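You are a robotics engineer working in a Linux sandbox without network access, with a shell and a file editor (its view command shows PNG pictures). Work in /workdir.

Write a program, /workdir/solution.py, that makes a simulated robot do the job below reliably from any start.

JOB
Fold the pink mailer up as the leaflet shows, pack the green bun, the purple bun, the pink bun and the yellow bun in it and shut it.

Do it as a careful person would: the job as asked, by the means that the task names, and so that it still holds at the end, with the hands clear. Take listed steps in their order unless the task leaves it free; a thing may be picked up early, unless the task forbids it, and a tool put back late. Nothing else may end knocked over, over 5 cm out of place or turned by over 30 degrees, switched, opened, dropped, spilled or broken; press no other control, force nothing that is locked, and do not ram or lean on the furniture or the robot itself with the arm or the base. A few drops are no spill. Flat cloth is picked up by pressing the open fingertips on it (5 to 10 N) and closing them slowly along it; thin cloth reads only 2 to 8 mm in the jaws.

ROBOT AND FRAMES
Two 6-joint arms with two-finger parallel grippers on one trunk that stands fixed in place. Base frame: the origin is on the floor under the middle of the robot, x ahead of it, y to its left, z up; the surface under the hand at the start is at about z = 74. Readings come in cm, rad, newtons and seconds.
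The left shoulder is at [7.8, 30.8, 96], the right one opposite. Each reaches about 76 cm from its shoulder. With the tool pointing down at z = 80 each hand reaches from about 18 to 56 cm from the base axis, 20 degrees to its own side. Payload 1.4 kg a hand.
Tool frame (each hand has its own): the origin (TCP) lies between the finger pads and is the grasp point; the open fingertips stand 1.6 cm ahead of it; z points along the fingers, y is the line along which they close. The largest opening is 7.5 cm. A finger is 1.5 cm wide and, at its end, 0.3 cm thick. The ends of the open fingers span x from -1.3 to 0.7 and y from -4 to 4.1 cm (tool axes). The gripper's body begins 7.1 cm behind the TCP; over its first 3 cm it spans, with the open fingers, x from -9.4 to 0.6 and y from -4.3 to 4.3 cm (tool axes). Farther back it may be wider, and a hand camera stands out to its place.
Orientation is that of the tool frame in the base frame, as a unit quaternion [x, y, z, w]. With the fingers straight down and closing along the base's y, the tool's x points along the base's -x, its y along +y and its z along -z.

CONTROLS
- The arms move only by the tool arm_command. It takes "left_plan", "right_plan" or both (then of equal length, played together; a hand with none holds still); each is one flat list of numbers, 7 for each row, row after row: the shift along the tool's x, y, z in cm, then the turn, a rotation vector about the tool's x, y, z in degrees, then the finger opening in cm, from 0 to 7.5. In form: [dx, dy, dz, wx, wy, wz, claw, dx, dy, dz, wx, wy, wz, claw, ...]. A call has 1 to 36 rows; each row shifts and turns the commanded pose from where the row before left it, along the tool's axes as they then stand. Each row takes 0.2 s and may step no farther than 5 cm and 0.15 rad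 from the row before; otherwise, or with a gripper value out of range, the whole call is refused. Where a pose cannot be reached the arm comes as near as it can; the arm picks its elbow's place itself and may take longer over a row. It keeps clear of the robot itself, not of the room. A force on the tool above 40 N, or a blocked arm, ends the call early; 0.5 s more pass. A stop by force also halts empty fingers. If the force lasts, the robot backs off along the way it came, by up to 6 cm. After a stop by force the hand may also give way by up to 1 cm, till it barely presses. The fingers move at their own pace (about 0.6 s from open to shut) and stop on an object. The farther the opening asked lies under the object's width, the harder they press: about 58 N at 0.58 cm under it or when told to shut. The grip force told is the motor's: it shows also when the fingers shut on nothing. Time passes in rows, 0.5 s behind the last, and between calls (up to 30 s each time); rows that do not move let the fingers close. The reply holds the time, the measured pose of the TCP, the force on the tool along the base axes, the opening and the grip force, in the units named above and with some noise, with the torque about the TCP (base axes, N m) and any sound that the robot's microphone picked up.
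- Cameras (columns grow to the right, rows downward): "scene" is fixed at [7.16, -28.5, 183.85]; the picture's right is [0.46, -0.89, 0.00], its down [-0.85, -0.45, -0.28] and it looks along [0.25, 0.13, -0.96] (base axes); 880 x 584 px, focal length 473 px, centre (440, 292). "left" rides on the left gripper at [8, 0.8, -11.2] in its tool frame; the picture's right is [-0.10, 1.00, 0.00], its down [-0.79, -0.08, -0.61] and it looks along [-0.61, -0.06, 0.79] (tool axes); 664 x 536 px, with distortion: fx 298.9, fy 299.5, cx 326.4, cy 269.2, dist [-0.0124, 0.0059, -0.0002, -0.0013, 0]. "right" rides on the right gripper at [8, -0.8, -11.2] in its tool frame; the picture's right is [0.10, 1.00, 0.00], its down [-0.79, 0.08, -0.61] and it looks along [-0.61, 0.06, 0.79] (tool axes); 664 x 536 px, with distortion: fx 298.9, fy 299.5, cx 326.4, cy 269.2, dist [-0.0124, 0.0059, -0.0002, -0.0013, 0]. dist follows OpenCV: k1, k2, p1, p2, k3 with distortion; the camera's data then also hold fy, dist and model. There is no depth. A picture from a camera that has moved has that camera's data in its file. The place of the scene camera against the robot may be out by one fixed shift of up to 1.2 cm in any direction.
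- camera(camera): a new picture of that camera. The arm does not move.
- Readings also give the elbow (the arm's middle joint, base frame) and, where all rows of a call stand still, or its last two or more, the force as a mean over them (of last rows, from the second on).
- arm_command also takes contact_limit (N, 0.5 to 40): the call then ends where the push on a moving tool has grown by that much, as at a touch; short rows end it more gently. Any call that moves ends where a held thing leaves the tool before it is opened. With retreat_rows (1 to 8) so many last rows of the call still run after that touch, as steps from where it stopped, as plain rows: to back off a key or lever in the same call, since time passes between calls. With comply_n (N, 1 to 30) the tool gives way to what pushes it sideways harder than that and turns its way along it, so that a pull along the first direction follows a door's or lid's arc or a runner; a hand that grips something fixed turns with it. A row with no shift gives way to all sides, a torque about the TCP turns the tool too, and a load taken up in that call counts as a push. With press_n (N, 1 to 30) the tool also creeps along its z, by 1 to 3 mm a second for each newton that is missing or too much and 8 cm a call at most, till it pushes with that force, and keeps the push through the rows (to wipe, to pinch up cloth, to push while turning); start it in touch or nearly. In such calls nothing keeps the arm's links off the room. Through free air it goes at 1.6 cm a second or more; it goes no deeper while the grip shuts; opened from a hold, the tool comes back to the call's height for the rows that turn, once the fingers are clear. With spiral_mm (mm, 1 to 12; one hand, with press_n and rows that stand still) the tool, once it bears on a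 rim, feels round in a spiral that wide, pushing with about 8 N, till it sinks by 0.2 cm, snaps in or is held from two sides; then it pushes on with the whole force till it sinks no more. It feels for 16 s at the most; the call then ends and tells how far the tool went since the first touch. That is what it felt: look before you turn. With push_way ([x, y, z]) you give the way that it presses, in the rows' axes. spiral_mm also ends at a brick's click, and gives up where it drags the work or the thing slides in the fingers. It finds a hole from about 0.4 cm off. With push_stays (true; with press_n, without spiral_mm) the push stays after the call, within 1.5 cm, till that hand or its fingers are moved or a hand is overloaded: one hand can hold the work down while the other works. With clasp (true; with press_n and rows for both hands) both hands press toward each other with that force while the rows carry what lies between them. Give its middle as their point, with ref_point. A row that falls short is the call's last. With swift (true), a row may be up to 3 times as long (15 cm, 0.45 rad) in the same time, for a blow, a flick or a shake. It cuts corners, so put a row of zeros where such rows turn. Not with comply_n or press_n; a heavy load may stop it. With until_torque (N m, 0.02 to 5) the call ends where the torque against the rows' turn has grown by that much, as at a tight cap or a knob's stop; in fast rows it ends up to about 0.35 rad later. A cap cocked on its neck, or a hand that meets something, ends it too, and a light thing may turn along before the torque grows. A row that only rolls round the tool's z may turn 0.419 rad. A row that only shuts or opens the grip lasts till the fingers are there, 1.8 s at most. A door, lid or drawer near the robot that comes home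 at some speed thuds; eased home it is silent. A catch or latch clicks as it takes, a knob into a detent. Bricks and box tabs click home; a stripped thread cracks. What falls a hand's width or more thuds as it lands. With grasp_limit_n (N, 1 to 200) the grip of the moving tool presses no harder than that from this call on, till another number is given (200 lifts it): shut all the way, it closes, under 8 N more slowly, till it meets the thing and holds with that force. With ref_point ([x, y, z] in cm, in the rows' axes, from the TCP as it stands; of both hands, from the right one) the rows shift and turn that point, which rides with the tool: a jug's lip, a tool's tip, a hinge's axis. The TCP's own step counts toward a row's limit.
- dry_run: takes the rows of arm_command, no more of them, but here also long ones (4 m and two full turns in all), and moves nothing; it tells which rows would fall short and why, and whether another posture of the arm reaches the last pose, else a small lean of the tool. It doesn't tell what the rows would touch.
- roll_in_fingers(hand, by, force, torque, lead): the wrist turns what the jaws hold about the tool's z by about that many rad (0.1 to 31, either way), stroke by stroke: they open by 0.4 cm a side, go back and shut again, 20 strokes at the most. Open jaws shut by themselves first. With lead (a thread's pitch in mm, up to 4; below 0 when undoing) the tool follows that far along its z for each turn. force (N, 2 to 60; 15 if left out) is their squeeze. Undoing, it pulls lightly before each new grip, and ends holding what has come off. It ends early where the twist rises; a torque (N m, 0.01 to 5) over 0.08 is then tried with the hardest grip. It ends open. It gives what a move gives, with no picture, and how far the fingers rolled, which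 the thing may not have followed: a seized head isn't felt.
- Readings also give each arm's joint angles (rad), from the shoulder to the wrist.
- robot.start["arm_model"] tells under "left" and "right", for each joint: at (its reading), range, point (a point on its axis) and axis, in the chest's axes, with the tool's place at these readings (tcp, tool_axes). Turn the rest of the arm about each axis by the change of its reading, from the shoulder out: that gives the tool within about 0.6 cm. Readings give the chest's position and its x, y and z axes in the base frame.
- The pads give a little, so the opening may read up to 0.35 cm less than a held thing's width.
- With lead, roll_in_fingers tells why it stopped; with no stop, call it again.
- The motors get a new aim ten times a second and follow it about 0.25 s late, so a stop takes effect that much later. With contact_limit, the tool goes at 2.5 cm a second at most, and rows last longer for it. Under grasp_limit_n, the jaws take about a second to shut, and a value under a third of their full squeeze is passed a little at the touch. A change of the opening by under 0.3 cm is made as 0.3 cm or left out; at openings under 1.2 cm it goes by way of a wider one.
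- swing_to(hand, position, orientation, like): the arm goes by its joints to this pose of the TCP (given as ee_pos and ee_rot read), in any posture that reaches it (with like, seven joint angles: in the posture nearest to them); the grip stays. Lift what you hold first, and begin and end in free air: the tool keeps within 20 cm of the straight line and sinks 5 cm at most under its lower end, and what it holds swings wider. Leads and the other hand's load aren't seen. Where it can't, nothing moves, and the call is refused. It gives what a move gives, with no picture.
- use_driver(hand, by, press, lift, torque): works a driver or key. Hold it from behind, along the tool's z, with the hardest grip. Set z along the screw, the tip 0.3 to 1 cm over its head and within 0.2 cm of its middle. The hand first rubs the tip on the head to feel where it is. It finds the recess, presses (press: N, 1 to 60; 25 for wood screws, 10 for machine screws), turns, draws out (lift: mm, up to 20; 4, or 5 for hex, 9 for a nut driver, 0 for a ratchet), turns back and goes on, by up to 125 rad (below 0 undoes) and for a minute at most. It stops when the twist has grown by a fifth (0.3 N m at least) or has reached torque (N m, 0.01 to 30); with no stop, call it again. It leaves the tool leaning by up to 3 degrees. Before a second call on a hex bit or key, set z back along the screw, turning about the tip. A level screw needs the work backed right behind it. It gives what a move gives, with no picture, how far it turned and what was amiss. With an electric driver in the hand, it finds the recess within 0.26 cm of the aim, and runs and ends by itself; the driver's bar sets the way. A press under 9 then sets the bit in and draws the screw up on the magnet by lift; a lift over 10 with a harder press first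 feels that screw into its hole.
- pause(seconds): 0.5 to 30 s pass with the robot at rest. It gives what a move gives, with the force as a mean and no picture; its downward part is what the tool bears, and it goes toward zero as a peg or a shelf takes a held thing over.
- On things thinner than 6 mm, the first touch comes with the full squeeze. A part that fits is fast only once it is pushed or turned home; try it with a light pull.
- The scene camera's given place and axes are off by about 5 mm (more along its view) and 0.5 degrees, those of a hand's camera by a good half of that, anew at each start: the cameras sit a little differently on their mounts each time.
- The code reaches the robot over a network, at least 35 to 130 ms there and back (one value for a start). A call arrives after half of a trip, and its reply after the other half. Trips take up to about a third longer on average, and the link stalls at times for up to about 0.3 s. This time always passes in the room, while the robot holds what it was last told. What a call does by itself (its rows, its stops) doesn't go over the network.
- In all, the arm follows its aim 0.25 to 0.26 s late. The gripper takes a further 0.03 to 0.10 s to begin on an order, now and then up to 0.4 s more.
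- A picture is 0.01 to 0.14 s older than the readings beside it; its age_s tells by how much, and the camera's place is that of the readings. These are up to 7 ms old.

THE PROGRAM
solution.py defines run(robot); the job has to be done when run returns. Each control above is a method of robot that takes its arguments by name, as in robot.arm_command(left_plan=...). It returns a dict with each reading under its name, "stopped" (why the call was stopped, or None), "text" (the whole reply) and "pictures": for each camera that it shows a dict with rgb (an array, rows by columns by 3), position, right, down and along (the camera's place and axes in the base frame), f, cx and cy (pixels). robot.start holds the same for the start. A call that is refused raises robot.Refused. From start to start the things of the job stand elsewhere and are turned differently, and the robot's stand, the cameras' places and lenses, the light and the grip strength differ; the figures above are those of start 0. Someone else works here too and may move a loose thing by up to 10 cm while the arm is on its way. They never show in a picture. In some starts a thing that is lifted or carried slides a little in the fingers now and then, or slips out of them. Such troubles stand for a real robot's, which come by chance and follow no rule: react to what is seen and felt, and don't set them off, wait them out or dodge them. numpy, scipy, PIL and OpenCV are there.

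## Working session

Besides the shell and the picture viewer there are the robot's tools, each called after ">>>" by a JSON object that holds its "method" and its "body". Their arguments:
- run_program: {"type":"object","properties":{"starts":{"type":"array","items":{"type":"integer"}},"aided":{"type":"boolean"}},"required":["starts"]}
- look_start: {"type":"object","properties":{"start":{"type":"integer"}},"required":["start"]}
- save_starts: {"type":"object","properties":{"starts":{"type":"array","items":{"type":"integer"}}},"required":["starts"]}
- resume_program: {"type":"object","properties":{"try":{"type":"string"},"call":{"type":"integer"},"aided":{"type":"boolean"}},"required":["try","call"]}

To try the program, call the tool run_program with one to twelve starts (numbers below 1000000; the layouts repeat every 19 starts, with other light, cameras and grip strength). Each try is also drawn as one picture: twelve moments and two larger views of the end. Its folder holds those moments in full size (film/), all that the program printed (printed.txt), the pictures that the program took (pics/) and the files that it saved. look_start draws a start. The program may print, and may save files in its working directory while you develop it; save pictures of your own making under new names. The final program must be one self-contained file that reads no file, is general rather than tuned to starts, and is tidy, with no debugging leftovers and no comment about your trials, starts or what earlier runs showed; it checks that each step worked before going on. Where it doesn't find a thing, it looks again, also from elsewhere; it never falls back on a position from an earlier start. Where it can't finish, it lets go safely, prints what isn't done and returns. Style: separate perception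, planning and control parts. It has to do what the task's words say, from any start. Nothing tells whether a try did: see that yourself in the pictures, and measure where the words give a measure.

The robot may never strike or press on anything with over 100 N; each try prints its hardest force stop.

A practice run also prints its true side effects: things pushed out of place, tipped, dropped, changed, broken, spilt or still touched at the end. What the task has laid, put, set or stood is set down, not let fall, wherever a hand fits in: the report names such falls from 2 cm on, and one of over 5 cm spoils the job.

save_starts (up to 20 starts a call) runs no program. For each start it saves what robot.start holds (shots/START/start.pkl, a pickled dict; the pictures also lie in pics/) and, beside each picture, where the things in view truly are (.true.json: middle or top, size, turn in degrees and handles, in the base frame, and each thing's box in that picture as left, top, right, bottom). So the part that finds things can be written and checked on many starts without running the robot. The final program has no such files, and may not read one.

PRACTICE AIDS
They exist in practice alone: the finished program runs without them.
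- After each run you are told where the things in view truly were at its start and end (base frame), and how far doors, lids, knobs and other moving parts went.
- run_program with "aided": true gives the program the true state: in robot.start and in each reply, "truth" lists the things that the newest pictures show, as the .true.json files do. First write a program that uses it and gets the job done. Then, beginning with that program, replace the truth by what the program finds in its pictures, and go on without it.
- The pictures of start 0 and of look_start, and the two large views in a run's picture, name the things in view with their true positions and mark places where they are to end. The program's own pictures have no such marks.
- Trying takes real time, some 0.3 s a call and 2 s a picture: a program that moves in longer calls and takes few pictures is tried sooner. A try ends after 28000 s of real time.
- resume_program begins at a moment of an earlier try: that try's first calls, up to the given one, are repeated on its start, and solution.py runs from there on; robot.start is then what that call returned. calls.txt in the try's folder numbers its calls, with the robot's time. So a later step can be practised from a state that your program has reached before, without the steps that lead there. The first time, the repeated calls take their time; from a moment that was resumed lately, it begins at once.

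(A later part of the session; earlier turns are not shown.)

```bash
cd /workdir/dev/src; cat 35_room* 37_plan* 40_control*
```

```text
# ======================================================================== planning: what is in the way

class Solid:
    """A union of convex parts, each given by its corners."""

    def __init__(self, parts):
        planes = [np.unique(ConvexHull(p).equations.round(5), axis=0) for p in parts]
        self.starts = np.cumsum([0] + [len(p) for p in planes[:-1]])
        self.planes = np.vstack(planes)
        self.corners = np.vstack(parts)

    def distance(self, points):
        """Distance of each point, below 0 inside (a little too small beyond the edges)."""
        heights = self.planes[:, :3] @ points.T + self.planes[:, 3:]
        return np.maximum.reduceat(heights, self.starts, axis=0).min(0)


def _finger():
    """One finger in the tool's frame with its pad at y = 0, from slices (z, least x, thickness)."""
    slices = [(TIP, -1.3, 0.3), (-1.3, -3.6, 0.95), (-3.0, -6.0, 1.7), (-4.2, -9.2, 2.6), (-6.6, -9.9, 2.6)]
    rings = [block((x, 0.65), (0, thick), [z]) for z, x, thick in slices]
    return Solid([np.vstack(pair) for pair in zip(rings, rings[1:])])


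FINGER = _finger()
PALM = Solid([block((-9.4, 0.6), (-4.3, 4.3), (-7.1, -9.0)), block((-7.6, -1.2), (-3.2, 3.2), (-9.0, -20.0)),
              block((-9.5, -7.6), (-2, 2), (-9.0, -10.5)), block((-1.2, 8.0), (-1.2, 1.2), (-11.6, -12.6)),
              apply(shift(8.45, 0, -12) @ turn("y", -38), block((-1.2, 1.2), (-2.0, 2.0), (-1.2, 1.2)))])
PLATE = Solid([block((-12, 16.2), (-43.5, 43.5), (79, 86.3)), block((2, 8), (-3, 3), (86, 190))])
PAD = 0.17


def hand_corners(width):
    finger = FINGER.corners + (0, width / 2 + PAD, 0)
    return np.vstack([PALM.corners, finger, finger * (1, -1, 1)])


def arm_balls(frames):
    """Centres and radii of balls that cover the arm behind the hand."""
    chains = [(1, (0, 0, 0), (0, 0, 26.4), 4.8, 5), (2, (-6, 0, 0), (-6, 0, 24.5), 4.2, 7), (3, (-2, 0, 7.4), (-8, 0, 7.4), 4.0, 3)]
    centres = np.vstack([apply(frames[i], np.linspace(a, b, n)) for i, a, b, _, n in chains])
    return centres, np.concatenate([[radius] * n for *_, radius, n in chains])


def hand_balls(pose, width):
    """Rough cover of the hand, for keeping the two hands apart."""
    y = width / 2 + 1
    balls = np.array([(-0.5, s * (y - 0.6), 0.3, 1.6) for s in (1, -1)] + [(-2, s * y, -2.5, 2.8) for s in (1, -1)]
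                     + [(x, s * max(y, 2), -6, 3.3) for s in (1, -1) for x in (-1.7, -7.3)]
                     + [(-4.4, 0, z, 4.0) for z in (-10, -13.5, -17)] + [(3, 0, -11.8, 2.0), (8.2, 0, -11.8, 2.6)])
    return apply(pose, balls[:, :3]), balls[:, 3]


def gap_to_points(pose, width, points, fingers=True):
    """Least distance from the hand to any of the points; card between the pads doesn't count."""
    local = apply(inverse(pose), points)
    local = local[(np.abs(local - (0, 0, -9)) < (13, 10, 14)).all(1)]
    if not len(local):
        return 3.0
    gap = PALM.distance(local).min()
    local[:, 1] = np.abs(local[:, 1]) - width / 2 - PAD
    local = local[(local[:, 1] > (0.25 if width < 1 else -3)) | (local[:, 2] < -6.6)]
    return min(gap, FINGER.distance(local).min()) if fingers and len(local) else gap


def gap_to_balls(centres, radii, points, sizes=0.0):
    square = (centres ** 2).sum(1)[:, None] + (points ** 2).sum(1) - 2 * centres @ points.T
    if np.isscalar(sizes):
        return float((np.sqrt(np.maximum(square.min(1), 0)) - radii).min()) - sizes
    return float((np.sqrt(np.maximum(square, 0)) - radii[:, None] - sizes).min())


def whole_arm_balls(frames, width):
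    return tuple(np.concatenate(pair) for pair in zip(arm_balls(frames), hand_balls(frames[-1], width)))


def joint_margin(q):
    return -90.0 if q is None else float(np.degrees(np.minimum(q - JOINT_LOW, JOINT_HIGH - q).min()))


class Room:
    """What one arm has to keep clear of: the table, the robot's own stand and other arm, and things given as points."""
    SAFE = 2.5

    def __init__(self, cal, points, other_arm=None, load=0.0):
        self.cal, self.points, self.other_arm, self.load = cal, points, other_arm, load

    def gaps(self, q, width):
        frames = self.cal.frames(q)
        pose = frames[-1]
        centres, radii = whole_arm_balls(frames, width)
        corners = apply(pose, hand_corners(width))
        gaps = {"table": min(corners[:, 2].min(), (centres[:15, 2] - radii[:15]).min(), pose[2, 3] - 0.6 * self.load) - TABLE,
                "stand": min(PLATE.distance(corners).min(), (PLATE.distance(centres[5:]) - radii[5:]).min()) - 0.5,
                "hand": gap_to_points(pose, width, self.points),
                "arm": gap_to_balls(centres[:15], radii[:15], self.points)}
        if self.load:
            gaps["load"] = gap_to_balls(pose[None, :3, 3], self.load, self.points)
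        if self.other_arm is not None:
            gaps["other arm"] = gap_to_balls(centres, radii, *self.other_arm) - 1.0
        return gaps

    def gap(self, q, width):
        return min(self.gaps(q, width).values())

    def _free(self, a, b, width, ends):
        """The postures and their gaps along a straight joint-space line, or None if it isn't free."""
        span = float(np.abs(b - a) @ (45, 45, 35, 25, 20, 12)) + 1e-9
        way, s = [], 0.0
        while True:
            q = a + (b - a) * s
            gap = self.gap(q, width)
            need = min([self.SAFE] + [g - 0.2 + 4 * np.linalg.norm(q - end) for end, g in ends])
            if gap < need:
                return None
            way.append((q, gap))
            if s == 1.0:
                return way
            s = min(1.0, s + float(np.clip(1.5 * gap, 1.0, 4.0)) / span)

    def _detours(self, q):
        pose = self.cal.frames(q)[-1]
        inward = np.r_[0.4 * ((30, 32 * SIDE[self.cal.hand]) - pose[:2, 3]), 14]
        tried = [shift(0, 0, up) @ pose @ shift(0, 0, -back) for up, back in ((5, 0), (11, 0), (20, 0), (0, 5), (0, 10), (8, 8))]
        tried += [shift(*inward) @ pose, shift(-7, 0, 8) @ pose, shift(0, 8 * SIDE[self.cal.hand], 7) @ pose]
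        return [self.cal.joints_for(p) for p in tried]

    def route(self, begin, end, width):
        """Postures, each with its gap, along a free way between two postures; None if none is found."""
        ends = [(q, self.gap(q, width)) for q in (begin, end)]
        direct = self._free(begin, end, width, ends)
        if direct is not None:
            return direct
        hand, random = self.cal.hand, np.random.default_rng(0)
        nodes = self._detours(begin) + self._detours(end) + self._detours((begin + end) / 2)
        nodes += [self.cal.joints_for(place((x, y * SIDE[hand], 104), aim((0.4, 0, -1), (-1, 0, 0)))) for x, y in ((30, 42), (34, 22))]
        edges = {}
        for _ in range(4):
            nodes = [q for q in nodes if joint_margin(q) > 4 and self.gap(q, width) > 1.0]
            points = np.array([begin, end] + nodes)
            lengths = np.linalg.norm(points[:, None] - points, axis=2) + 0.05
            while True:
                for (i, j), way in edges.items():
                    lengths[i, j] *= way is not None
                before = dijkstra(lengths, indices=0, return_predecessors=True)[1]
                path = [1]
                while path[-1] > 0:
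                    path.append(before[path[-1]])
                if path[-1] < 0:
                    break
                steps = list(zip(path[:0:-1], path[-2::-1]))
                for i, j in sorted(steps, key=lambda step: step[1] != 1):
                    if (i, j) not in edges:
                        edges[i, j] = self._free(points[i], points[j], width, ends)
                    if edges[i, j] is None:
                        break
                else:
                    return [stop for step in steps for stop in edges[step]]
            nodes += [q + random.normal(0, 0.3, 6) for q in (begin, end, (begin + end) / 2) for _ in range(8)]
        return None


# ======================================================================== planning: holds and places

def rest_after(peak):
    """The angle to which a crease springs back after it has been held at this one."""
    return 0.625 * (peak - 6)


def between(a, b, count):
    """States of the mailer from just after a up to b."""
    return [Mailer(blend(a.pose, b.pose, s), {n: a.angles[n] + s * (b.angles[n] - a.angles[n]) for n in HINGES})
            for s in np.arange(1, count + 1) / count]


def tipped(mailer, angle):
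    """The mailer with its front raised about the back crease."""
    return mailer.moved(mailer.pose @ shift(HALF_DEPTH, 0, 0) @ turn("y", angle) @ shift(-HALF_DEPTH, 0, 0))


def mirrored(hand, x, y, yaw):
    """A place on the table that is given for the right hand."""
    return on_table(x, -SIDE[hand] * y, -SIDE[hand] * yaw)


class Grip:
    """A hand's hold on both faces of a flap, given on the flat blank for the right hand."""

    def __init__(self, hand, panel, point, way, camera_way):
        flip = np.array([1, -SIDE[hand], 1])
        self.hand, self.panel = hand, panel
        self.local = place(flip * (*point, CARD / 2), aim(flip * (*way, 0), flip * (*camera_way, 0)))

    def pose(self, mailer):
        return mailer.frame(self.panel) @ self.local


def ear_grip(hand, wall, slant, high=4.25, out=3.4):
    """From the side, slanting down toward the wall's crease, with the camera on that crease's side."""
    x = 1 if wall == "back" else -1
    return Grip(hand, "%s %s ear" % (hand, wall), (x * (HALF_DEPTH + high), -12.5 - out), (-x * sind(slant), cosd(slant)), (-x, 0))


def upright(hand, roll=0, forward=0, inward=0):
    """Tool pointing down, rolled so that its camera goes outward, with its tip leaning forward and inward."""
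    s = SIDE[hand]
    return turn("x", -s * inward) @ turn("y", -forward) @ aim((0, 0, -1), (-cosd(roll), s * sind(roll), 0))


class World:
    """What is known of the things on the table, and how well a move would fit among them."""
    AMPLE = 1.5

    def __init__(self, cal):
        self.cal = cal
        self.mailer = None
        self.leaflet = np.zeros((0, 3))
        self.table_edge = 26.0
        self.buns = {}

    def things(self, without=()):
        return np.vstack([self.leaflet] + [apply(pose, BUN_DOTS) for name, pose in self.buns.items() if name not in without])

    def arm(self, hand, pose, width):
        q = self.cal[hand].joints_for(pose)
        return None if q is None else whole_arm_balls(self.cal[hand].frames(q), width)

    def hand_score(self, hand, mailer, pose, width=0.0, other_arm=None, touching=False, without=()):
        """About the least room (cm) that the arm has; ten degrees to a joint's end count as one cm."""
        q = self.cal[hand].joints_for(pose)
        margin = joint_margin(q)
        if margin < -10:
            return margin / 10
        card = mailer.dots(without)
        card = card[apply(inverse(pose), card)[:, 2] < (-1.5 if touching else -0.5)]
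        gaps = Room(self.cal[hand], np.vstack([card, self.things(without)]), other_arm).gaps(q, width)
        gaps["hand"] += 1.0
        gaps["table"] += 2.0 if touching else 0.5
        return min(self.AMPLE, margin / 10, *gaps.values())

    def stand_score(self, mailer):
        """The least room (cm) between the mailer and the other things or the table's edge."""
        dots = mailer.dots()[::2]
        base = apply(mailer.pose, DOTS["base"][:4])
        near = cKDTree(self.things()).query(dots, distance_upper_bound=4)[0].min() - 1.0
        return min(self.AMPLE, near, PLATE.distance(dots).min(), base[:, 0].min() - self.table_edge + 1.5)

    def best_stand(self, hand, wish, score):
        """The place near the wished one (given for the right hand) that `score` likes best."""
        def rated(change):
            return score(mirrored(hand, *(np.array(wish) + change))) - 0.02 * np.linalg.norm(change * (1, 0.7, 0.4))

        change = np.zeros(3)
        for step in (2.0, 2.0, 1.0, 1.0):
            steps = [np.array(s) * (1, 2, 3) * step for s in itertools.product((0, -1, 1), repeat=3) if np.abs(s).sum() < 3]
            change = max((change + s for s in steps), key=rated)
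        note("stand", wish, np.array(wish) + change, "%.2f" % rated(change))  # DEV
        return mirrored(hand, *(np.array(wish) + change))

    def held_score(self, grip, states, approach=0.0):
        """Room for a hand that holds a flap through these states, and for its way to the first."""
        scores = [min(self.hand_score(grip.hand, m, grip.pose(m)), self.stand_score(m)) for m in states]
        if approach:
            scores.append(self.hand_score(grip.hand, states[0], grip.pose(states[0]) @ shift(0, 0, -approach), 3.0))
        return min(scores)


POKE_WIDTH, POKE_LEAN, SCOOP_ANGLE, SCOOP_WIDTH = 5.0, 8.0, 48.0, 2.4


def poke_pose(hand, mailer, out, height):
    """The outer finger's tip beside the back ear's end, `out` from the ear's crease."""
    s = SIDE[hand]
    return mailer.pose @ place((7.9, s * (12.5 + out), height), upright(hand, inward=POKE_LEAN), (0, s * (POKE_WIDTH / 2 + PAD), TIP))


def scoop_poses(grip, mailer):
    """Beside the raised ear, and with the ear between the fingers."""
    pose = grip.pose(mailer.folded({grip.panel: SCOOP_ANGLE}))
    return shift(*mailer.pose[:3, :3] @ (0, 4 * SIDE[grip.hand], 0)) @ pose, pose


def lift_states(grip, mailer, peak):
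    return [mailer.folded({"back": a, grip.panel: SCOOP_ANGLE - a / 5}) for a in (0, peak / 2, peak)]


def watch_poses(hand, point):
    """Places from which the hand's camera has the point well in view."""
    for around, height, far in itertools.product((50, 70, 30, 90), (24, 30), (20, 14)):
        way = np.array([cosd(around), -SIDE[hand] * sind(around), 0])
        yield place(point - far * way + (0, 0, height), aim(0.45 * way + (0, 0, -1), -way))


# ======================================================================== control

class Rig:
    """Both arms, driven by true poses in the base frame."""
    ROWS_PER_CALL = 36

    def __init__(self, robot):
        self.robot = robot
        self.state = robot.start
        self.aim = {h: self.read(h) for h in HANDS}
        self.opening = {h: float(min(7.5, self.width(h))) for h in HANDS}
        self.cal = {h: Calibration(h, inverse(self.read(h)) @ View(h, robot.start["pictures"][h]).told) for h in HANDS}
        self.card_colour = {}
        self.scene_pose = None

    def read(self, hand):
        pose = shift(*self.state[hand + "_ee_pos"])
        pose[:3, :3] = Rotation.from_quat(self.state[hand + "_ee_rot"]).as_matrix()
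        return pose

    def at(self, hand):
        """Where the tool truly is."""
        return self.cal[hand].true(self.read(hand))

    def goal(self, hand):
        """Where the tool is told to be."""
        return self.cal[hand].true(self.aim[hand])

    def lag(self, hand):
        """How far the tool is held off its goal."""
        return self.at(hand)[:3, 3] - self.goal(hand)[:3, 3]

    def force(self, hand):
        return np.array(self.state.get(hand + "_mean force", self.state[hand + "_ft_force"]), float)

    def width(self, hand):
        return float(self.state[hand + "_width"])

    def look(self, camera):
        view = View(camera, self.robot.camera(camera=camera)["pictures"][camera])
        if camera in HANDS:
            cal = self.cal[camera]
            view.read = view.told @ inverse(cal.nominal_mount)
            view.pose = cal.true(view.read) @ cal.mount()
        elif self.scene_pose is not None:
            view.pose = self.scene_pose
        if camera in self.card_colour:
            view.classify(self.card_colour[camera])
        return view

    def rows(self, hand, poses, opening=None, step=3.0, swing=7.0, rest=0):
        """Rows (pose, opening) through the given poses, at most `step` cm and `swing` degrees each."""
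        opening = self.opening[hand] if opening is None else opening
        last, rows = self.goal(hand), []
        for pose in [poses] if isinstance(poses, np.ndarray) else poses:
            change = untwist(inverse(last) @ pose)
            count = max(1, int(np.ceil(max(np.linalg.norm(change[:3]) / step, np.linalg.norm(change[3:]) / swing) - 0.01)))
            rows += [(blend(last, pose, (i + 1) / count), opening) for i in range(count)]
            last = pose
        return rows + [(last, opening)] * rest

    def route_rows(self, hand, way, opening):
        """Rows along a route: long ones in the open and short ones near things."""
        poses = [self.cal[hand].frames(q)[-1] for q, _ in way]
        costs = [0.0]
        for a, b, (_, gap) in zip(poses, poses[1:], way[1:]):
            change = untwist(inverse(a) @ b)
            pace = float(np.clip(0.35 + 0.25 * gap, 0.35, 1.0))
            costs.append(costs[-1] + 1e-6 + max(np.linalg.norm(change[:3]) / 4.4, np.linalg.norm(change[3:]) / 7.8) / pace)
        joints = np.array([q for q, _ in way])
        stops = np.linspace(0, costs[-1], int(costs[-1]) + 2)[1:]
        joints = np.stack([np.interp(stops, costs, column) for column in joints.T], 1)
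        return self.rows(hand, [self.cal[hand].frames(q)[-1] for q in joints], opening, step=4.8, swing=8.4)

    def play(self, plans, **options):
        """Play rows for one or both hands; a stop is a setback."""
        count = max(len(rows) for rows in plans.values())
        for first in range(0, count, self.ROWS_PER_CALL):
            call, aims = {}, {}
            for hand, rows in plans.items():
                flat, last = [], self.aim[hand]
                for i in range(first, min(count, first + self.ROWS_PER_CALL)):
                    pose, self.opening[hand] = rows[min(i, len(rows) - 1)]
                    target = self.cal[hand].read_for(pose)
                    flat += [round(float(x), 4) for x in (*untwist(inverse(last) @ target), self.opening[hand])]
                    last = target
                call[hand + "_plan"], aims[hand] = flat, last
            self.state = self.robot.arm_command(**call, **options)
            self.aim.update(aims)
            for hand in HANDS:
                if self.state["stopped"] or hand + " hand out of reach" in self.state["text"]:
                    self.aim[hand] = self.read(hand)
            if self.state["stopped"]:
                raise Setback("the arm was stopped: %s" % self.state["stopped"])

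    def move(self, hand, poses, opening=None, step=3.0, swing=7.0, rest=0, **options):
        self.play({hand: self.rows(hand, poses, opening, step, swing, rest)}, **options)

    def nudge(self, hand, by, **options):
        self.move(hand, shift(*by) @ self.goal(hand), **options)

    def wait(self, seconds):
        self.state = self.robot.pause(seconds=seconds)

    def touch_down(self, hand, pose):
        """Go down onto what is expected at this pose. Returns how much higher it was met."""
        for depth in (0.5, 0.9, 1.3):
            self.move(hand, [shift(0, 0, 0.4) @ pose, shift(0, 0, -depth) @ pose][depth > 0.5:], step=1.5, rest=1)
            if self.lag(hand)[2] > 0.25:
                return self.at(hand)[2, 3] - pose[2, 3]
        raise Setback("the fingers met nothing to bear on")
```

```bash
cd /workdir/dev; cat src/60_job* devtail.py x1.py
```

```text
# ======================================================================== the job

def parked(hand):
    return place((27, 42 * SIDE[hand], 99), upright(hand))


class Hands:
    """Looking, and moving about among the things."""

    def __init__(self, robot):
        self.rig = Rig(robot)
        self.world = World(self.rig.cal)

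    @property
    def mailer(self):
        return self.world.mailer

    @mailer.setter
    def mailer(self, mailer):
        self.world.mailer = mailer

    def survey(self):
        """Find the flat blank, the leaflet and the table's edge in the scene picture."""
        rig, world = self.rig, self.world
        rig.play({h: rig.rows(h, parked(h), 7.5, step=4) for h in HANDS})
        scene = rig.look("scene")
        blank, _ = search_blank([scene])
        if blank is None:
            raise Unfinished("the mailer was not found")
        rig.card_colour["scene"] = scene.card_colour()
        scene.classify(rig.card_colour["scene"])
        for _ in range(2):
            fit = Fit([scene], Mailer(blank), {}, place_spread=(3, 3, 5))
            blank, scene.pose = fit.mailer.pose, fit.cameras[0]
        self.mailer, rig.scene_pose = fit.mailer, scene.pose
        world.leaflet = leaflet_dots(find_leaflet([scene])[0])
        world.table_edge = find_table_edge([scene])
        note("survey", pose3(blank), fit.share(), "leaflet", world.leaflet[[0, 432]], "edge", world.table_edge)  # DEV

    def calibrate(self):
        """Look at the flat blank from several postures to learn each arm's errors."""
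        rig, blank = self.rig, self.mailer.pose
        x, y = np.clip(blank[:2, 3], (30, -14), (38, 14))
        postures = [((2, 16, 22), (0.1, -0.1), 10), ((2, 16, 10), (0.0, -0.1), 90), ((-2, 12, 8), (0.1, -0.7), 85),
                    ((9, 14, 9), (0.5, -0.4), 30), ((3, 24, 8), (-0.2, 0.1), 0), ((3, 14, 9), (-0.1, -0.5), 0),
                    ((8, 18, 12), (0.2, 0.0), 50)]
        seen = {h: [] for h in HANDS}
        for (dx, dy, dz), (lean_x, lean_y), roll in postures:
            plans = {}
            for h in HANDS:
                s = SIDE[h]
                attitude = aim((lean_x, s * lean_y, -1), (-cosd(roll), s * sind(roll), 0))
                plans[h] = rig.rows(h, place((x + dx, y + s * dy, TABLE + dz), attitude), step=4, swing=8)
            rig.play(plans)
            for h in HANDS:
                view = rig.look(h)
                camera, covariance, share = fit_camera_to_blank(view, blank, len(rig.cal[h].views) < 3)
                note("cal", h, share, untwist(inverse(view.pose) @ camera))  # DEV
                if share > 0.55:
                    rig.cal[h].add(view.read, camera, covariance)
                    seen[h].append(view)
        for h in HANDS:
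            cal = rig.cal[h]
            if len(seen[h]) < 4:
                raise Unfinished("the %s camera did not make out the flat mailer" % h)
            rig.card_colour[h] = np.median([view.card_colour() for view in seen[h]], axis=0)
            tips = find_fingertips(seen[h], cal.mount())
            if tips is not None:
                cal.fingertips = (FINGERTIPS, tips)
                cal.solve()
            note("x", cal.x)  # DEV

    def other_arm(self, hand):
        other = OTHER[hand]
        return self.world.arm(other, self.rig.goal(other), self.rig.opening[other])

    def go(self, hand, pose, opening=None):
        """Move to a pose by a free way."""
        rig, cal = self.rig, self.rig.cal[hand]
        opening = rig.opening[hand] if opening is None else opening
        room = Room(cal, np.vstack([self.mailer.dots(), self.world.things()]), self.other_arm(hand))
        end = cal.joints_for(pose)
        way = None if joint_margin(end) < 1 else room.route(arm_joints(hand, rig.aim[hand]), end, max(opening, rig.opening[hand]))
        if way is None:
            note("no way", hand, joint_margin(end), end is not None and room.gaps(end, opening), room.gaps(arm_joints(hand, rig.aim[hand]), opening))  # DEV
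            raise Setback("no free way for the %s hand" % hand)
        rig.play({hand: rig.route_rows(hand, way, opening)})

    def best_pose(self, hand, poses, width=0.0, other_arm=None, **how):
        """The first of the poses that has the most room."""
        other_arm = self.other_arm(hand) if other_arm is None else other_arm
        scored = [(self.world.hand_score(hand, self.mailer, p, width, other_arm, **how) - 0.01 * i, p) for i, p in enumerate(poses)]
        note("best pose", hand, np.argmax([s for s, _ in scored]), "%.2f" % max(s for s, _ in scored))  # DEV
        return max(scored, key=lambda found: found[0])[1]

    def stand_by(self, hand):
        """Take the hand out of the way, to where its camera sees the mailer."""
        self.go(hand, self.best_pose(hand, watch_poses(hand, apply(self.mailer.pose, (0, 6 * SIDE[hand], 3))), 3.0), 3.0)

    def observe(self, cameras, scans=(), loose=2.0):
        """Bring the model up to date from new pictures. `scans` names creases with the angles that they may have."""
        views = [self.rig.look(camera) for camera in cameras]
        spreads = {name: 0.5 if name.endswith(("top", "inner", "outer")) and abs(angle) < 1 else loose
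                   for name, angle in self.mailer.angles.items()}
        spreads.update({name: 8.0 for name, _ in scans})
        fit = self.fit(views, self.mailer, spreads, scans)
        if fit.share()[0] < 0.55:
            found = self.fit(views, search_mailer(views, self.mailer), spreads, scans)
            fit = max(fit, found, key=lambda f: f.support.sum())
        report(self, views, fit)  # DEV
        if fit.share()[0] < 0.4:
            raise Setback("the mailer was not made out")
        self.mailer = fit.mailer
        return fit

    @staticmethod
    def fit(views, mailer, spreads, scans):
        for _ in range(2):
            for name, angles in scans:
                mailer = mailer.folded({name: scan_crease(views, mailer, name, angles)[0]})
            fit = Fit(views, mailer, spreads)
            mailer = fit.mailer
        return fit

    def hold_down(self, hand, spots, busy):
        """Press the card on the table at one of the spots, clear of the other hand at its `busy` pose."""
        width = 4.0
        poses = [self.mailer.pose @ place((x, y, CARD), upright(hand, roll), (0, 0, TIP)) for x, y in spots for roll in (0, 40, 90, -40)]
        pose = self.best_pose(hand, poses, width, self.world.arm(OTHER[hand], busy, 5.0), touching=True)
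        self.go(hand, shift(0, 0, 2.5) @ pose, width)
        higher = self.rig.touch_down(hand, pose)
        self.rig.move(hand, shift(0, 0, higher - 0.7) @ pose)
        show(self, hand, "hold %.2f" % higher)  # DEV

    def lift_off(self, hand):
        self.rig.nudge(hand, (0, 0, 3.5))

    def pinch(self, hand):
        """Shut the fingers on a flap."""
        self.rig.move(hand, self.rig.goal(hand), 0.0, rest=3, grasp_limit_n=200)
        show(self, hand, "pinch %.2f" % self.rig.width(hand))  # DEV
        if not 0.08 < self.rig.width(hand) < 0.7:
            raise Setback("the %s hand missed a flap" % hand)

    def take(self, grip, opening=3.0, back=4.0):
        """Take hold of a flap that stands free."""
        hand = grip.hand
        self.go(hand, grip.pose(self.mailer) @ shift(0, 0, -back), opening)
        self.observe([hand])
        self.rig.move(hand, [grip.pose(self.mailer) @ shift(0, 0, -back), grip.pose(self.mailer)], step=1.5)
        self.pinch(hand)

    def let_go(self, hand, opening=3.0, back=4.0):
        pose = self.rig.goal(hand)
        self.rig.play({hand: [(pose, opening)] * 2 + self.rig.rows(hand, pose @ shift(0, 0, -back), opening, step=1.5)})

    def lead(self, grip, states, press=0.0, pace=1.0):
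        """Lead the held flap through these states of the mailer."""
        poses, last = [], self.mailer
        for state in states:
            change = untwist(inverse(grip.pose(last)) @ grip.pose(state))
            count = int(max(np.linalg.norm(change[:3]) / 1.5, np.linalg.norm(change[3:]) / 5) / pace) + 1
            poses += [shift(0, 0, -press) @ grip.pose(m) for m in between(last, state, count)]
            last = state
        self.rig.move(grip.hand, poses)
        self.mailer = last
        show(self, grip.hand, "led w %.2f" % self.rig.width(grip.hand))  # DEV
        if self.rig.width(grip.hand) < 0.08:
            raise Setback("a flap slipped from the %s hand" % grip.hand)


class Job(Hands):
    LIFT, TIP_UP, FORK = 72.0, 16.0, 30.0

    def poke(self, hand):
        """Rub the back ear's edge up with one pad, till the ear stays off the table."""
        rig, ear, reach = self.rig, hand + " back ear", 4.75
        self.go(hand, poke_pose(hand, self.mailer, reach + 0.8, 2.5), POKE_WIDTH)
        self.observe([hand])
        table = rig.touch_down(hand, poke_pose(hand, self.mailer, reach + 0.8, 0.0))
        show(self, hand, "table %.2f" % table)  # DEV
        path = [(reach + 0.8, -0.1), (reach - 1.3, -0.1), (reach - 1.3, -0.1)]
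        path += [(reach * cosd(a) - 1.3, reach * sind(a)) for a in (3, 6, 10, 15, 20, 25, 30, 35, 40, 42, 42, 42)]
        rig.move(hand, [poke_pose(hand, self.mailer, out, table + up) for out, up in path], step=0.6)
        show(self, hand, "poked")  # DEV
        rig.move(hand, poke_pose(hand, self.mailer, reach + 1.5, 4.0), step=1.5)
        self.observe([hand], [(ear, np.arange(0, 30, 2.0))])
        if self.mailer.angles[ear] < 7:
            raise Setback("the ear did not come up")

    def lift_back_wall(self):
        """Raise the back wall and the lid by an ear. Returns the grip, which goes on holding it."""
        rig, world = self.rig, self.world

        def score(grip):
            return min(world.hand_score(grip.hand, self.mailer, pose, POKE_WIDTH, touching=True) for pose in
                       (poke_pose(grip.hand, self.mailer, 5.5, 0), *scoop_poses(grip, self.mailer))) + 0.01 * SIDE[grip.hand] * yaw_of(self.mailer.pose)

        grip = max((ear_grip(h, "back", 20, 3.25, 3.2) for h in HANDS), key=score)
        hand, helper = grip.hand, OTHER[grip.hand]
        self.hold_down(helper, [(7.9, y * SIDE[helper]) for y in (7, 3)], poke_pose(hand, self.mailer, 3, 0))
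        self.poke(hand)
        beside, around = scoop_poses(grip, self.mailer)
        self.go(hand, shift(0, 0, 2) @ beside, SCOOP_WIDTH)
        rig.move(hand, [beside, around], step=1.2)
        self.pinch(hand)
        self.mailer = self.mailer.folded({grip.panel: SCOOP_ANGLE})
        self.lift_off(helper)
        self.stand_by(helper)
        here = self.mailer.pose
        wish = (here[0, 3], -SIDE[hand] * here[1, 3], -SIDE[hand] * yaw_of(here))
        stand = world.best_stand(hand, wish, lambda p: world.held_score(grip, lift_states(grip, self.mailer.moved(p), self.LIFT)))
        self.lead(grip, [self.mailer.moved(stand)], press=-0.1)
        self.lead(grip, lift_states(grip, self.mailer, self.LIFT), press=0.1)
        rig.wait(7)
        self.lead(grip, [self.mailer.folded({"back": rest_after(self.LIFT), grip.panel: 35})])
        return grip

    def take_front_wall(self, back_grip):
        """One hand tips the front off the table, and the other takes the front wall by its ear."""
        rig, world, hand = self.rig, self.world, OTHER[back_grip.hand]
        grip = ear_grip(hand, "front", 40)

        def score(pose):
            up = tipped(self.mailer.moved(pose), self.TIP_UP)
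            return min(world.held_score(back_grip, [up]), world.held_score(grip, [up.folded({"front": self.FORK})], 4.0))

        self.lead(back_grip, [self.mailer.moved(world.best_stand(hand, (36, 7, 18), score))], press=-0.1)
        self.observe([hand, "scene"])
        flat = self.mailer
        self.lead(back_grip, [tipped(flat, self.TIP_UP)], press=0.05)
        pose = grip.pose(self.mailer.folded({"front": self.FORK}))
        below = shift(*self.mailer.frame("front")[:3, 2] * -4.2 * sind(self.FORK)) @ pose
        self.go(hand, below @ shift(0, 0, -4.5), 4.0)
        show(self, hand, "before fork")  # DEV
        rig.look(hand)  # DEV
        rig.move(hand, below, step=1.5)
        rig.look(hand)  # DEV
        rig.play({hand: [(blend(below, pose, s), 4.0 * (1 - s)) for s in (0.25, 0.5, 0.75, 1)]})
        self.pinch(hand)
        self.mailer = self.mailer.folded({"front": self.FORK})
        self.let_go(back_grip.hand)
        self.mailer = self.mailer.folded({back_grip.panel: 24})
        self.stand_by(back_grip.hand)
        self.lead(grip, [self.mailer.moved(flat.pose).folded({"front": 55})])
        return grip

    def crease_wall(self, grip, wall, stages):
        """Bend a wall past upright in stages, each at the place that suits the arm for it."""
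        world = self.world
        for wish, peak, seconds in stages:
            def states(pose):
                now = self.mailer.moved(pose)
                return [now] + between(now, now.folded({wall: peak}), 3)

            if wish is not None:
                stand = world.best_stand(grip.hand, wish, lambda p: world.held_score(grip, states(p)))
                self.lead(grip, [self.mailer.moved(stand)], press=-0.1)
            self.lead(grip, [self.mailer.folded({wall: peak})], press=0.15)
            self.rig.look("scene")  # DEV
            show(self, grip.hand, "peak")  # DEV
            self.rig.wait(seconds)
            self.lead(grip, [self.mailer.folded({wall: rest_after(peak)})])


# ---------------------------------------------------------------- development aids
import pickle, os, time, json
np.set_printoptions(precision=2, suppress=True, linewidth=220)
def note(*a):
    with open('log.txt', 'a') as f: f.write(' '.join('%.2f' % x if isinstance(x, float) else str(x) for x in a) + '\n')
def views_px(v, cal, tips):
    l = apply(inverse(cal.mount()), FINGERTIPS); return ((tips - l[:, :2] / l[:, 2:]) * v.f).ravel()
class Spy:
    def __init__(s, robot, n=0):
        s.r = robot; s.n = n; s.start = robot.start; s.Refused = robot.Refused; s.truth = {}; s.now = []; s.t = 0; s.see(robot.start)
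    def see(s, r):
        if r.get('truth'):
            s.now = r['truth']
            for t in r['truth']: s.truth[t['name']] = t
        s.t = r.get('t', s.t)
    def __getattr__(s, k):
        f = getattr(s.r, k)
        def call(**kw):
            r = f(**kw); s.n += 1; s.see(r)
            if k not in ('camera', 'dry_run'):
                extra = [l[:170] for l in r['text'].split('\n') if not l.startswith(('t:', 'left_', 'right_', 'chest', 'left joints allow', 'right joints allow', 'stops so far'))]
                if extra: note('  !! call', s.n, extra)
            return r
        return call
def ang(job):
    spy = job.rig.robot; ab = lambda n: ''.join(x[0] for x in n.replace('pink mailer ', '').split())
    m = spy.truth.get('pink mailer')
    if m is None: return ''
    return '(%.1f %.1f %.0f%s) ' % (m['centre'][0], m['centre'][1], (m['yaw'] + 180) % 180 - 90, ' tilt%d' % m['tilt'] if m['tilt'] else '') + ' '.join('%s=%.1f' % (ab(t['name']), t['now']) for t in sorted(spy.now, key=lambda t: t['name']) if abs(t.get('now', 0)) > 0.7)
def pose3(p): return '%.2f %.2f %.1f'%(p[0,3],p[1,3],yaw_of(p))
def abbr(n): return ''.join(x[0] for x in n.split())
def show(job, h, tag='', spot=(0, 0, 0)):
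    rig = job.rig; Fi = inverse(job.mailer.pose); p = apply(Fi @ rig.at(h), spot); c = apply(Fi @ rig.goal(h), spot); f = Fi[:3, :3] @ rig.force(h)
    r = Fi[:3,:3] @ rig.goal(h)[:3,:3] @ untwist(inverse(rig.goal(h)) @ rig.at(h))[3:]
    note('t%d #%d'%(rig.robot.t,rig.robot.n), tag, h[0], 'p %.1f %.1f %.1f' % tuple(p), 'e %.2f %.2f %.2f' % tuple(p - c), 'r %.1f %.1f %.1f'%tuple(r), 'F %.0f %.0f %.0f' % tuple(f), '|', ang(job))
def report(job, views, fit):
    m=fit.mailer; spy=job.rig.robot
    note('t%d #%d see'%(spy.t,spy.n), ''.join(v.name[0] for v in views), pose3(m.pose), 'moved', untwist(inverse(job.mailer.pose)@m.pose)[[0,1,5]], 'share %.2f/%d'%fit.share(), ' '.join('%s=%.0f'%(abbr(n),a) for n,a in m.angles.items() if abs(a)>2.5), '|', ang(job))
    for v,c in zip(views,fit.cameras):
        told=v.pose; v.pose=c; o=Outline(v,m); s=o.support(); cov=o.covered(); v.pose=told; im=v.rgb[...,::-1].copy()
        for p,ss,cc in zip(o.pixels,s,cov):
            cv2.circle(im,tuple(int(x) for x in np.round(p*16)),18,(160,160,160) if cc else (0,200,0) if ss>0.5 else (255,0,0) if ss>0.2 else (0,0,255),-1,cv2.LINE_AA,4)
        cv2.imwrite('fit_%03d_%s.jpg'%(spy.n,v.name),im)
    pickle.dump((job.mailer,m,[(v.name,v.pose,v.lens,v.dist,cv2.imencode('.png',v.rgb)[1],job.rig.card_colour[v.name]) for v in views],tang(job)),open('obs_%03d.pkl'%spy.n,'wb'))
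def true_buns(job):
    for n,t in job.rig.robot.truth.items():
        if n.endswith(' bun'): job.world.buns[n.split()[0]]=on_table(t['centre'][0],t['centre'][1],t['yaw'])
def guarded(f):
    def run(robot):
        try: f(robot)
        except Exception:
            import traceback; note(traceback.format_exc())
    return run
def save(job, name):
    spy = job.rig.robot; job.rig.robot = None
    pickle.dump((job.__dict__, spy.n), open('ck_%s.pkl' % name, 'wb')); job.rig.robot = spy
    note('== checkpoint', name, 'call', spy.n, 't', float(spy.t), ang(job))
class _U(pickle.Unpickler):
    def find_class(s, m, n): return globals()[n] if n in globals() and not m.startswith(('numpy', 'scipy', 'builtins')) else super().find_class(m, n)
def load(robot, run, name):
    d, n = _U(open('/workdir/runs/%s/ck_%s.pkl' % (run, name), 'rb')).load()
    job = Job.__new__(Job); job.__dict__.update(d); job.rig.robot = Spy(robot, n); return job
TN = {'front': 'front wall', 'back': 'back wall', 'lid': 'lid', 'tuck': 'tuck flap'}
for _s in HANDS: TN.update({_s+' front ear': _s+' front ear', _s+' back ear': _s+' back ear', _s+' wing': _s+' lid wing', _s+' outer': _s+' outer wall', _s+' top': _s+' wall top', _s+' inner': _s+' inner wall'})
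def tang(job):
    tr = job.rig.robot.truth
    return {k: float(tr['pink mailer '+v]['now']) for k, v in TN.items() if 'pink mailer '+v in tr}
import sys, types
_m = types.ModuleType('solmod'); sys.modules['solmod'] = _m
for _k, _v in list(globals().items()):
    if isinstance(_v, type) and _v.__module__ == __name__: _v.__module__ = 'solmod'; setattr(_m, _k, _v)
def margin(job,h,p):
    q=job.rig.cal[h].joints_for(p)
    return -99 if q is None else np.degrees(np.minimum(q-JOINT_LOW,JOINT_HIGH-q).min())
@guarded
def run(robot):
    job=Job(Spy(robot)); job.survey(); job.calibrate(); true_buns(job); save(job,'cal')
    g=job.lift_back_wall(); save(job,'lift')
    f=job.take_front_wall(g); save(job,'front')
    job.crease_wall(f,'front',[(None,115,1),((36,9,-3),140,9)])
    job.let_go(f.hand); job.observe([f.hand,g.hand,'scene'],[('front',np.arange(50,100,3.))]); save(job,'fdone')
```

```bash
cd /workdir; d=runs/029_start10; ls $d $d/film; grep -v '^cal' $d/log.txt; ls pics | head -80
```

```text
runs/029_start10:
calls.txt
ck_cal.pkl
ck_fdone.pkl
ck_front.pkl
ck_lift.pkl
film
film.png
fit_028_right.jpg
fit_032_right.jpg
fit_044_left.jpg
fit_044_scene.jpg
fit_067_left.jpg
fit_067_right.jpg
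fit_067_scene.jpg
log.txt
obs_028.pkl
obs_032.pkl
obs_044.pkl
obs_067.pkl
pics
printed.txt
solution.py

runs/029_start10/film:
00_0s.png
01_9s.png
02_22s.png
03_27s.png
04_41s.png
05_53s.png
06_65s.png
07_76s.png
08_83s.png
09_90s.png
10_103s.png
11_108s.png
survey 39.62 1.92 -16.1 (0.8792765879000644, 190.2) leaflet [[ 68.34 -28.69  74.26]
 [ 74.55  12.85  74.26]] edge 25.50
x [ 0.02  0.17 -0.07 -4.73  1.15 -4.07 -3.41 -0.3   0.37  0.12 -0.29 -0.02  0.34  0.21 -0.12  0.22 -0.12 -0.04  0.49  0.56]
x [ 0.38  0.11 -0.34  3.08  1.84 -2.27 -0.31  0.4  -0.24  0.12 -0.05  0.38 -0.43 -0.03  0.16  0.37  0.26  0.06  0.46  0.62]
== checkpoint cal call 23 t 21.60 (41.0 1.7 -16) 
best pose left 2 1.09
t26 #26 hold 0.08 l p 8.1 6.9 2.0 e 0.18 -0.07 0.67 r 0.2 -0.3 0.4 F -0 -2 10 | (41.0 1.7 -16) 
t29 #28 see r 39.68 1.93 -16.0 moved [0.05 0.02 0.03] share 0.92/67  | (41.0 1.7 -16) 
t31 #29 table -0.05 r p 7.8 -15.7 1.9 e -0.10 -0.11 0.45 r -0.1 -0.1 0.0 F -0 -1 10 | (41.0 1.7 -16) 
t35 #30 poked r p 7.7 -13.5 4.8 e -0.17 -1.23 -0.26 r -3.0 -0.0 0.9 F -0 -3 1 | (41.1 1.9 -16) rbe=36.3
t36 #32 see r 39.76 2.04 -15.9 moved [0.05 0.13 0.16] share 0.90/72 rbe=13 | (41.1 1.9 -16) rbe=13.3
t44 #35 pinch 0.20 r p 8.2 -14.7 2.8 e -0.14 -0.03 0.24 r 0.5 0.2 0.1 F -1 -0 1 | (41.1 2.1 -16) rbe=47.1
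best pose left 0 1.50
stand (np.float64(39.75941684496643), np.float64(2.040771853629949), np.float64(-15.879680249511336)) [ 39.76   2.04 -15.88] 1.21
t49 #38 led w 0.20 r p 8.2 -14.7 2.8 e -0.13 -0.02 0.16 r 0.5 0.2 0.1 F -1 0 -0 | (41.1 2.1 -16) rbe=47.2
t53 #39 led w 0.20 r p 3.8 -14.9 3.8 e -0.68 0.26 0.08 r 1.5 2.4 0.8 F 0 -1 3 | (40.8 2.8 -17 tilt1) bw=68.7 fw=1.1 rbe=31.9 rfe=1.0 row=1.1
t62 #41 led w 0.20 r p 6.4 -15.1 3.8 e 0.00 -0.02 0.16 r 0.1 -0.3 -0.1 F -1 -0 0 | (41.4 2.1 -16) bw=41.2 fw=1.1 rbe=35.0 rfe=1.0
== checkpoint lift call 41 t 62.70 (41.4 2.1 -16) bw=41.2 fw=1.1 rbe=35.0 rfe=1.0
stand (36, 7, 18) [36.  7. 18.] 1.27
t64 #42 led w 0.20 r p 6.4 -14.8 3.9 e 0.05 0.28 0.15 r 0.4 0.4 -0.1 F 1 1 -0 | (37.8 -6.6 -18) bw=40.1 fw=0.9 rbe=34.4 rfe=1.0
t64 #44 see ls 36.23 -6.16 -18.3 moved [-0.04  0.87 -0.25] share 0.86/352 b=40 rbe=35 | (37.8 -6.6 -18) bw=40.1 fw=0.9 rbe=34.4 rfe=1.0
t66 #45 led w 0.20 r p 6.6 -14.8 3.8 e 0.08 0.30 0.24 r 0.6 -0.3 -0.1 F -1 -0 2 | (38.3 -5.9 -19 tilt10) bw=33.7 fw=0.9 rbe=34.4 rfe=1.0 row=0.9
t70 #46 before fork l p -11.6 19.4 1.6 e -0.30 0.04 -0.01 r -0.0 0.2 0.4 F 1 1 -0 | (38.3 -5.9 -19 tilt10) rbe=34.3 rfe=1.0 row=0.9
t74 #51 pinch 0.37 l p -8.7 15.7 2.9 e 0.15 -0.22 0.60 r 0.2 -2.4 -0.8 F -3 1 1 | (38.9 -6.1 -20 tilt20) low=2.6 rbe=34.3 rfe=1.0
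best pose right 1 1.49
t79 #54 led w 0.44 l p -6.5 15.7 4.9 e 1.12 -0.22 1.27 r 0.0 -5.4 -1.9 F -1 1 4 | (39.5 -6.5 -21 tilt9) bw=33.7 fw=33.4 low=2.2 rfe=0.9
== checkpoint front call 54 t 79.80 (39.5 -6.5 -21 tilt9) bw=33.7 fw=33.4 low=2.2 rfe=0.9
t83 #55 led w 0.34 l p -2.4 15.2 4.6 e 0.90 -0.69 0.79 r -2.9 -2.5 0.8 F 1 1 8 | (38.4 -6.6 -20 tilt3) bw=33.6 fw=108.5 lfe=-2.7 low=2.9 rfe=0.9
t83 #56 peak l p -2.4 15.2 4.6 e 0.90 -0.69 0.79 r -2.9 -2.5 0.8 F 1 1 8 | (38.4 -6.6 -20 tilt3) bw=33.6 fw=108.5 lfe=-2.7 low=2.9 rfe=0.9
t87 #58 led w 0.27 l p -6.5 15.4 4.6 e 0.26 -0.52 0.48 r -1.8 -1.8 -0.8 F -1 1 4 | (37.8 -6.4 -21) bw=33.4 fw=65.4 lfe=-1.8 rbe=24.9 rfe=0.9
stand (36, 9, -3) [36.  9. -3.] 1.50
t89 #59 led w 0.27 l p -6.5 15.7 4.5 e 0.25 -0.23 0.33 r -0.7 -1.4 -0.6 F 0 0 1 | (37.6 -8.8 0) bw=33.1 fw=65.4 lfe=-2.4 rfe=0.9
t93 #60 led w 0.37 l p -1.5 15.3 3.5 e 0.37 -0.64 0.77 r -2.6 -0.4 1.3 F -0 -1 6 | (37.4 -8.9 2) bw=33.0 fw=135.5
t93 #61 peak l p -1.5 15.3 3.5 e 0.37 -0.64 0.77 r -2.6 -0.4 1.3 F -0 -1 6 | (37.4 -8.9 2) bw=33.0 fw=135.5 rfe=-0.9
t106 #63 led w 0.27 l p -5.8 15.1 4.9 e -0.16 -0.77 0.57 r -2.5 0.4 -1.2 F -1 1 4 | (37.0 -9.1 2) bw=32.1 fw=84.2 rfe=-1.4
t107 #67 see lrs 36.54 -8.92 2.0 moved [ 0.54  0.06 -0.99] share 0.58/697 f=97 b=18 lfe=-5 lw=-3 rbe=22 | (37.2 -9.1 2 tilt14) bw=31.6 fw=79.1 rfe=-1.4
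== checkpoint fdone call 67 t 107.90 (37.2 -9.1 2 tilt14) bw=31.6 fw=79.1 rfe=-1.4
leaflet.png
m.png
rect14.png
rect5.png
scenes_0.png
scenes_12.png
scenes_16.png
scenes_4.png
scenes_8.png
```

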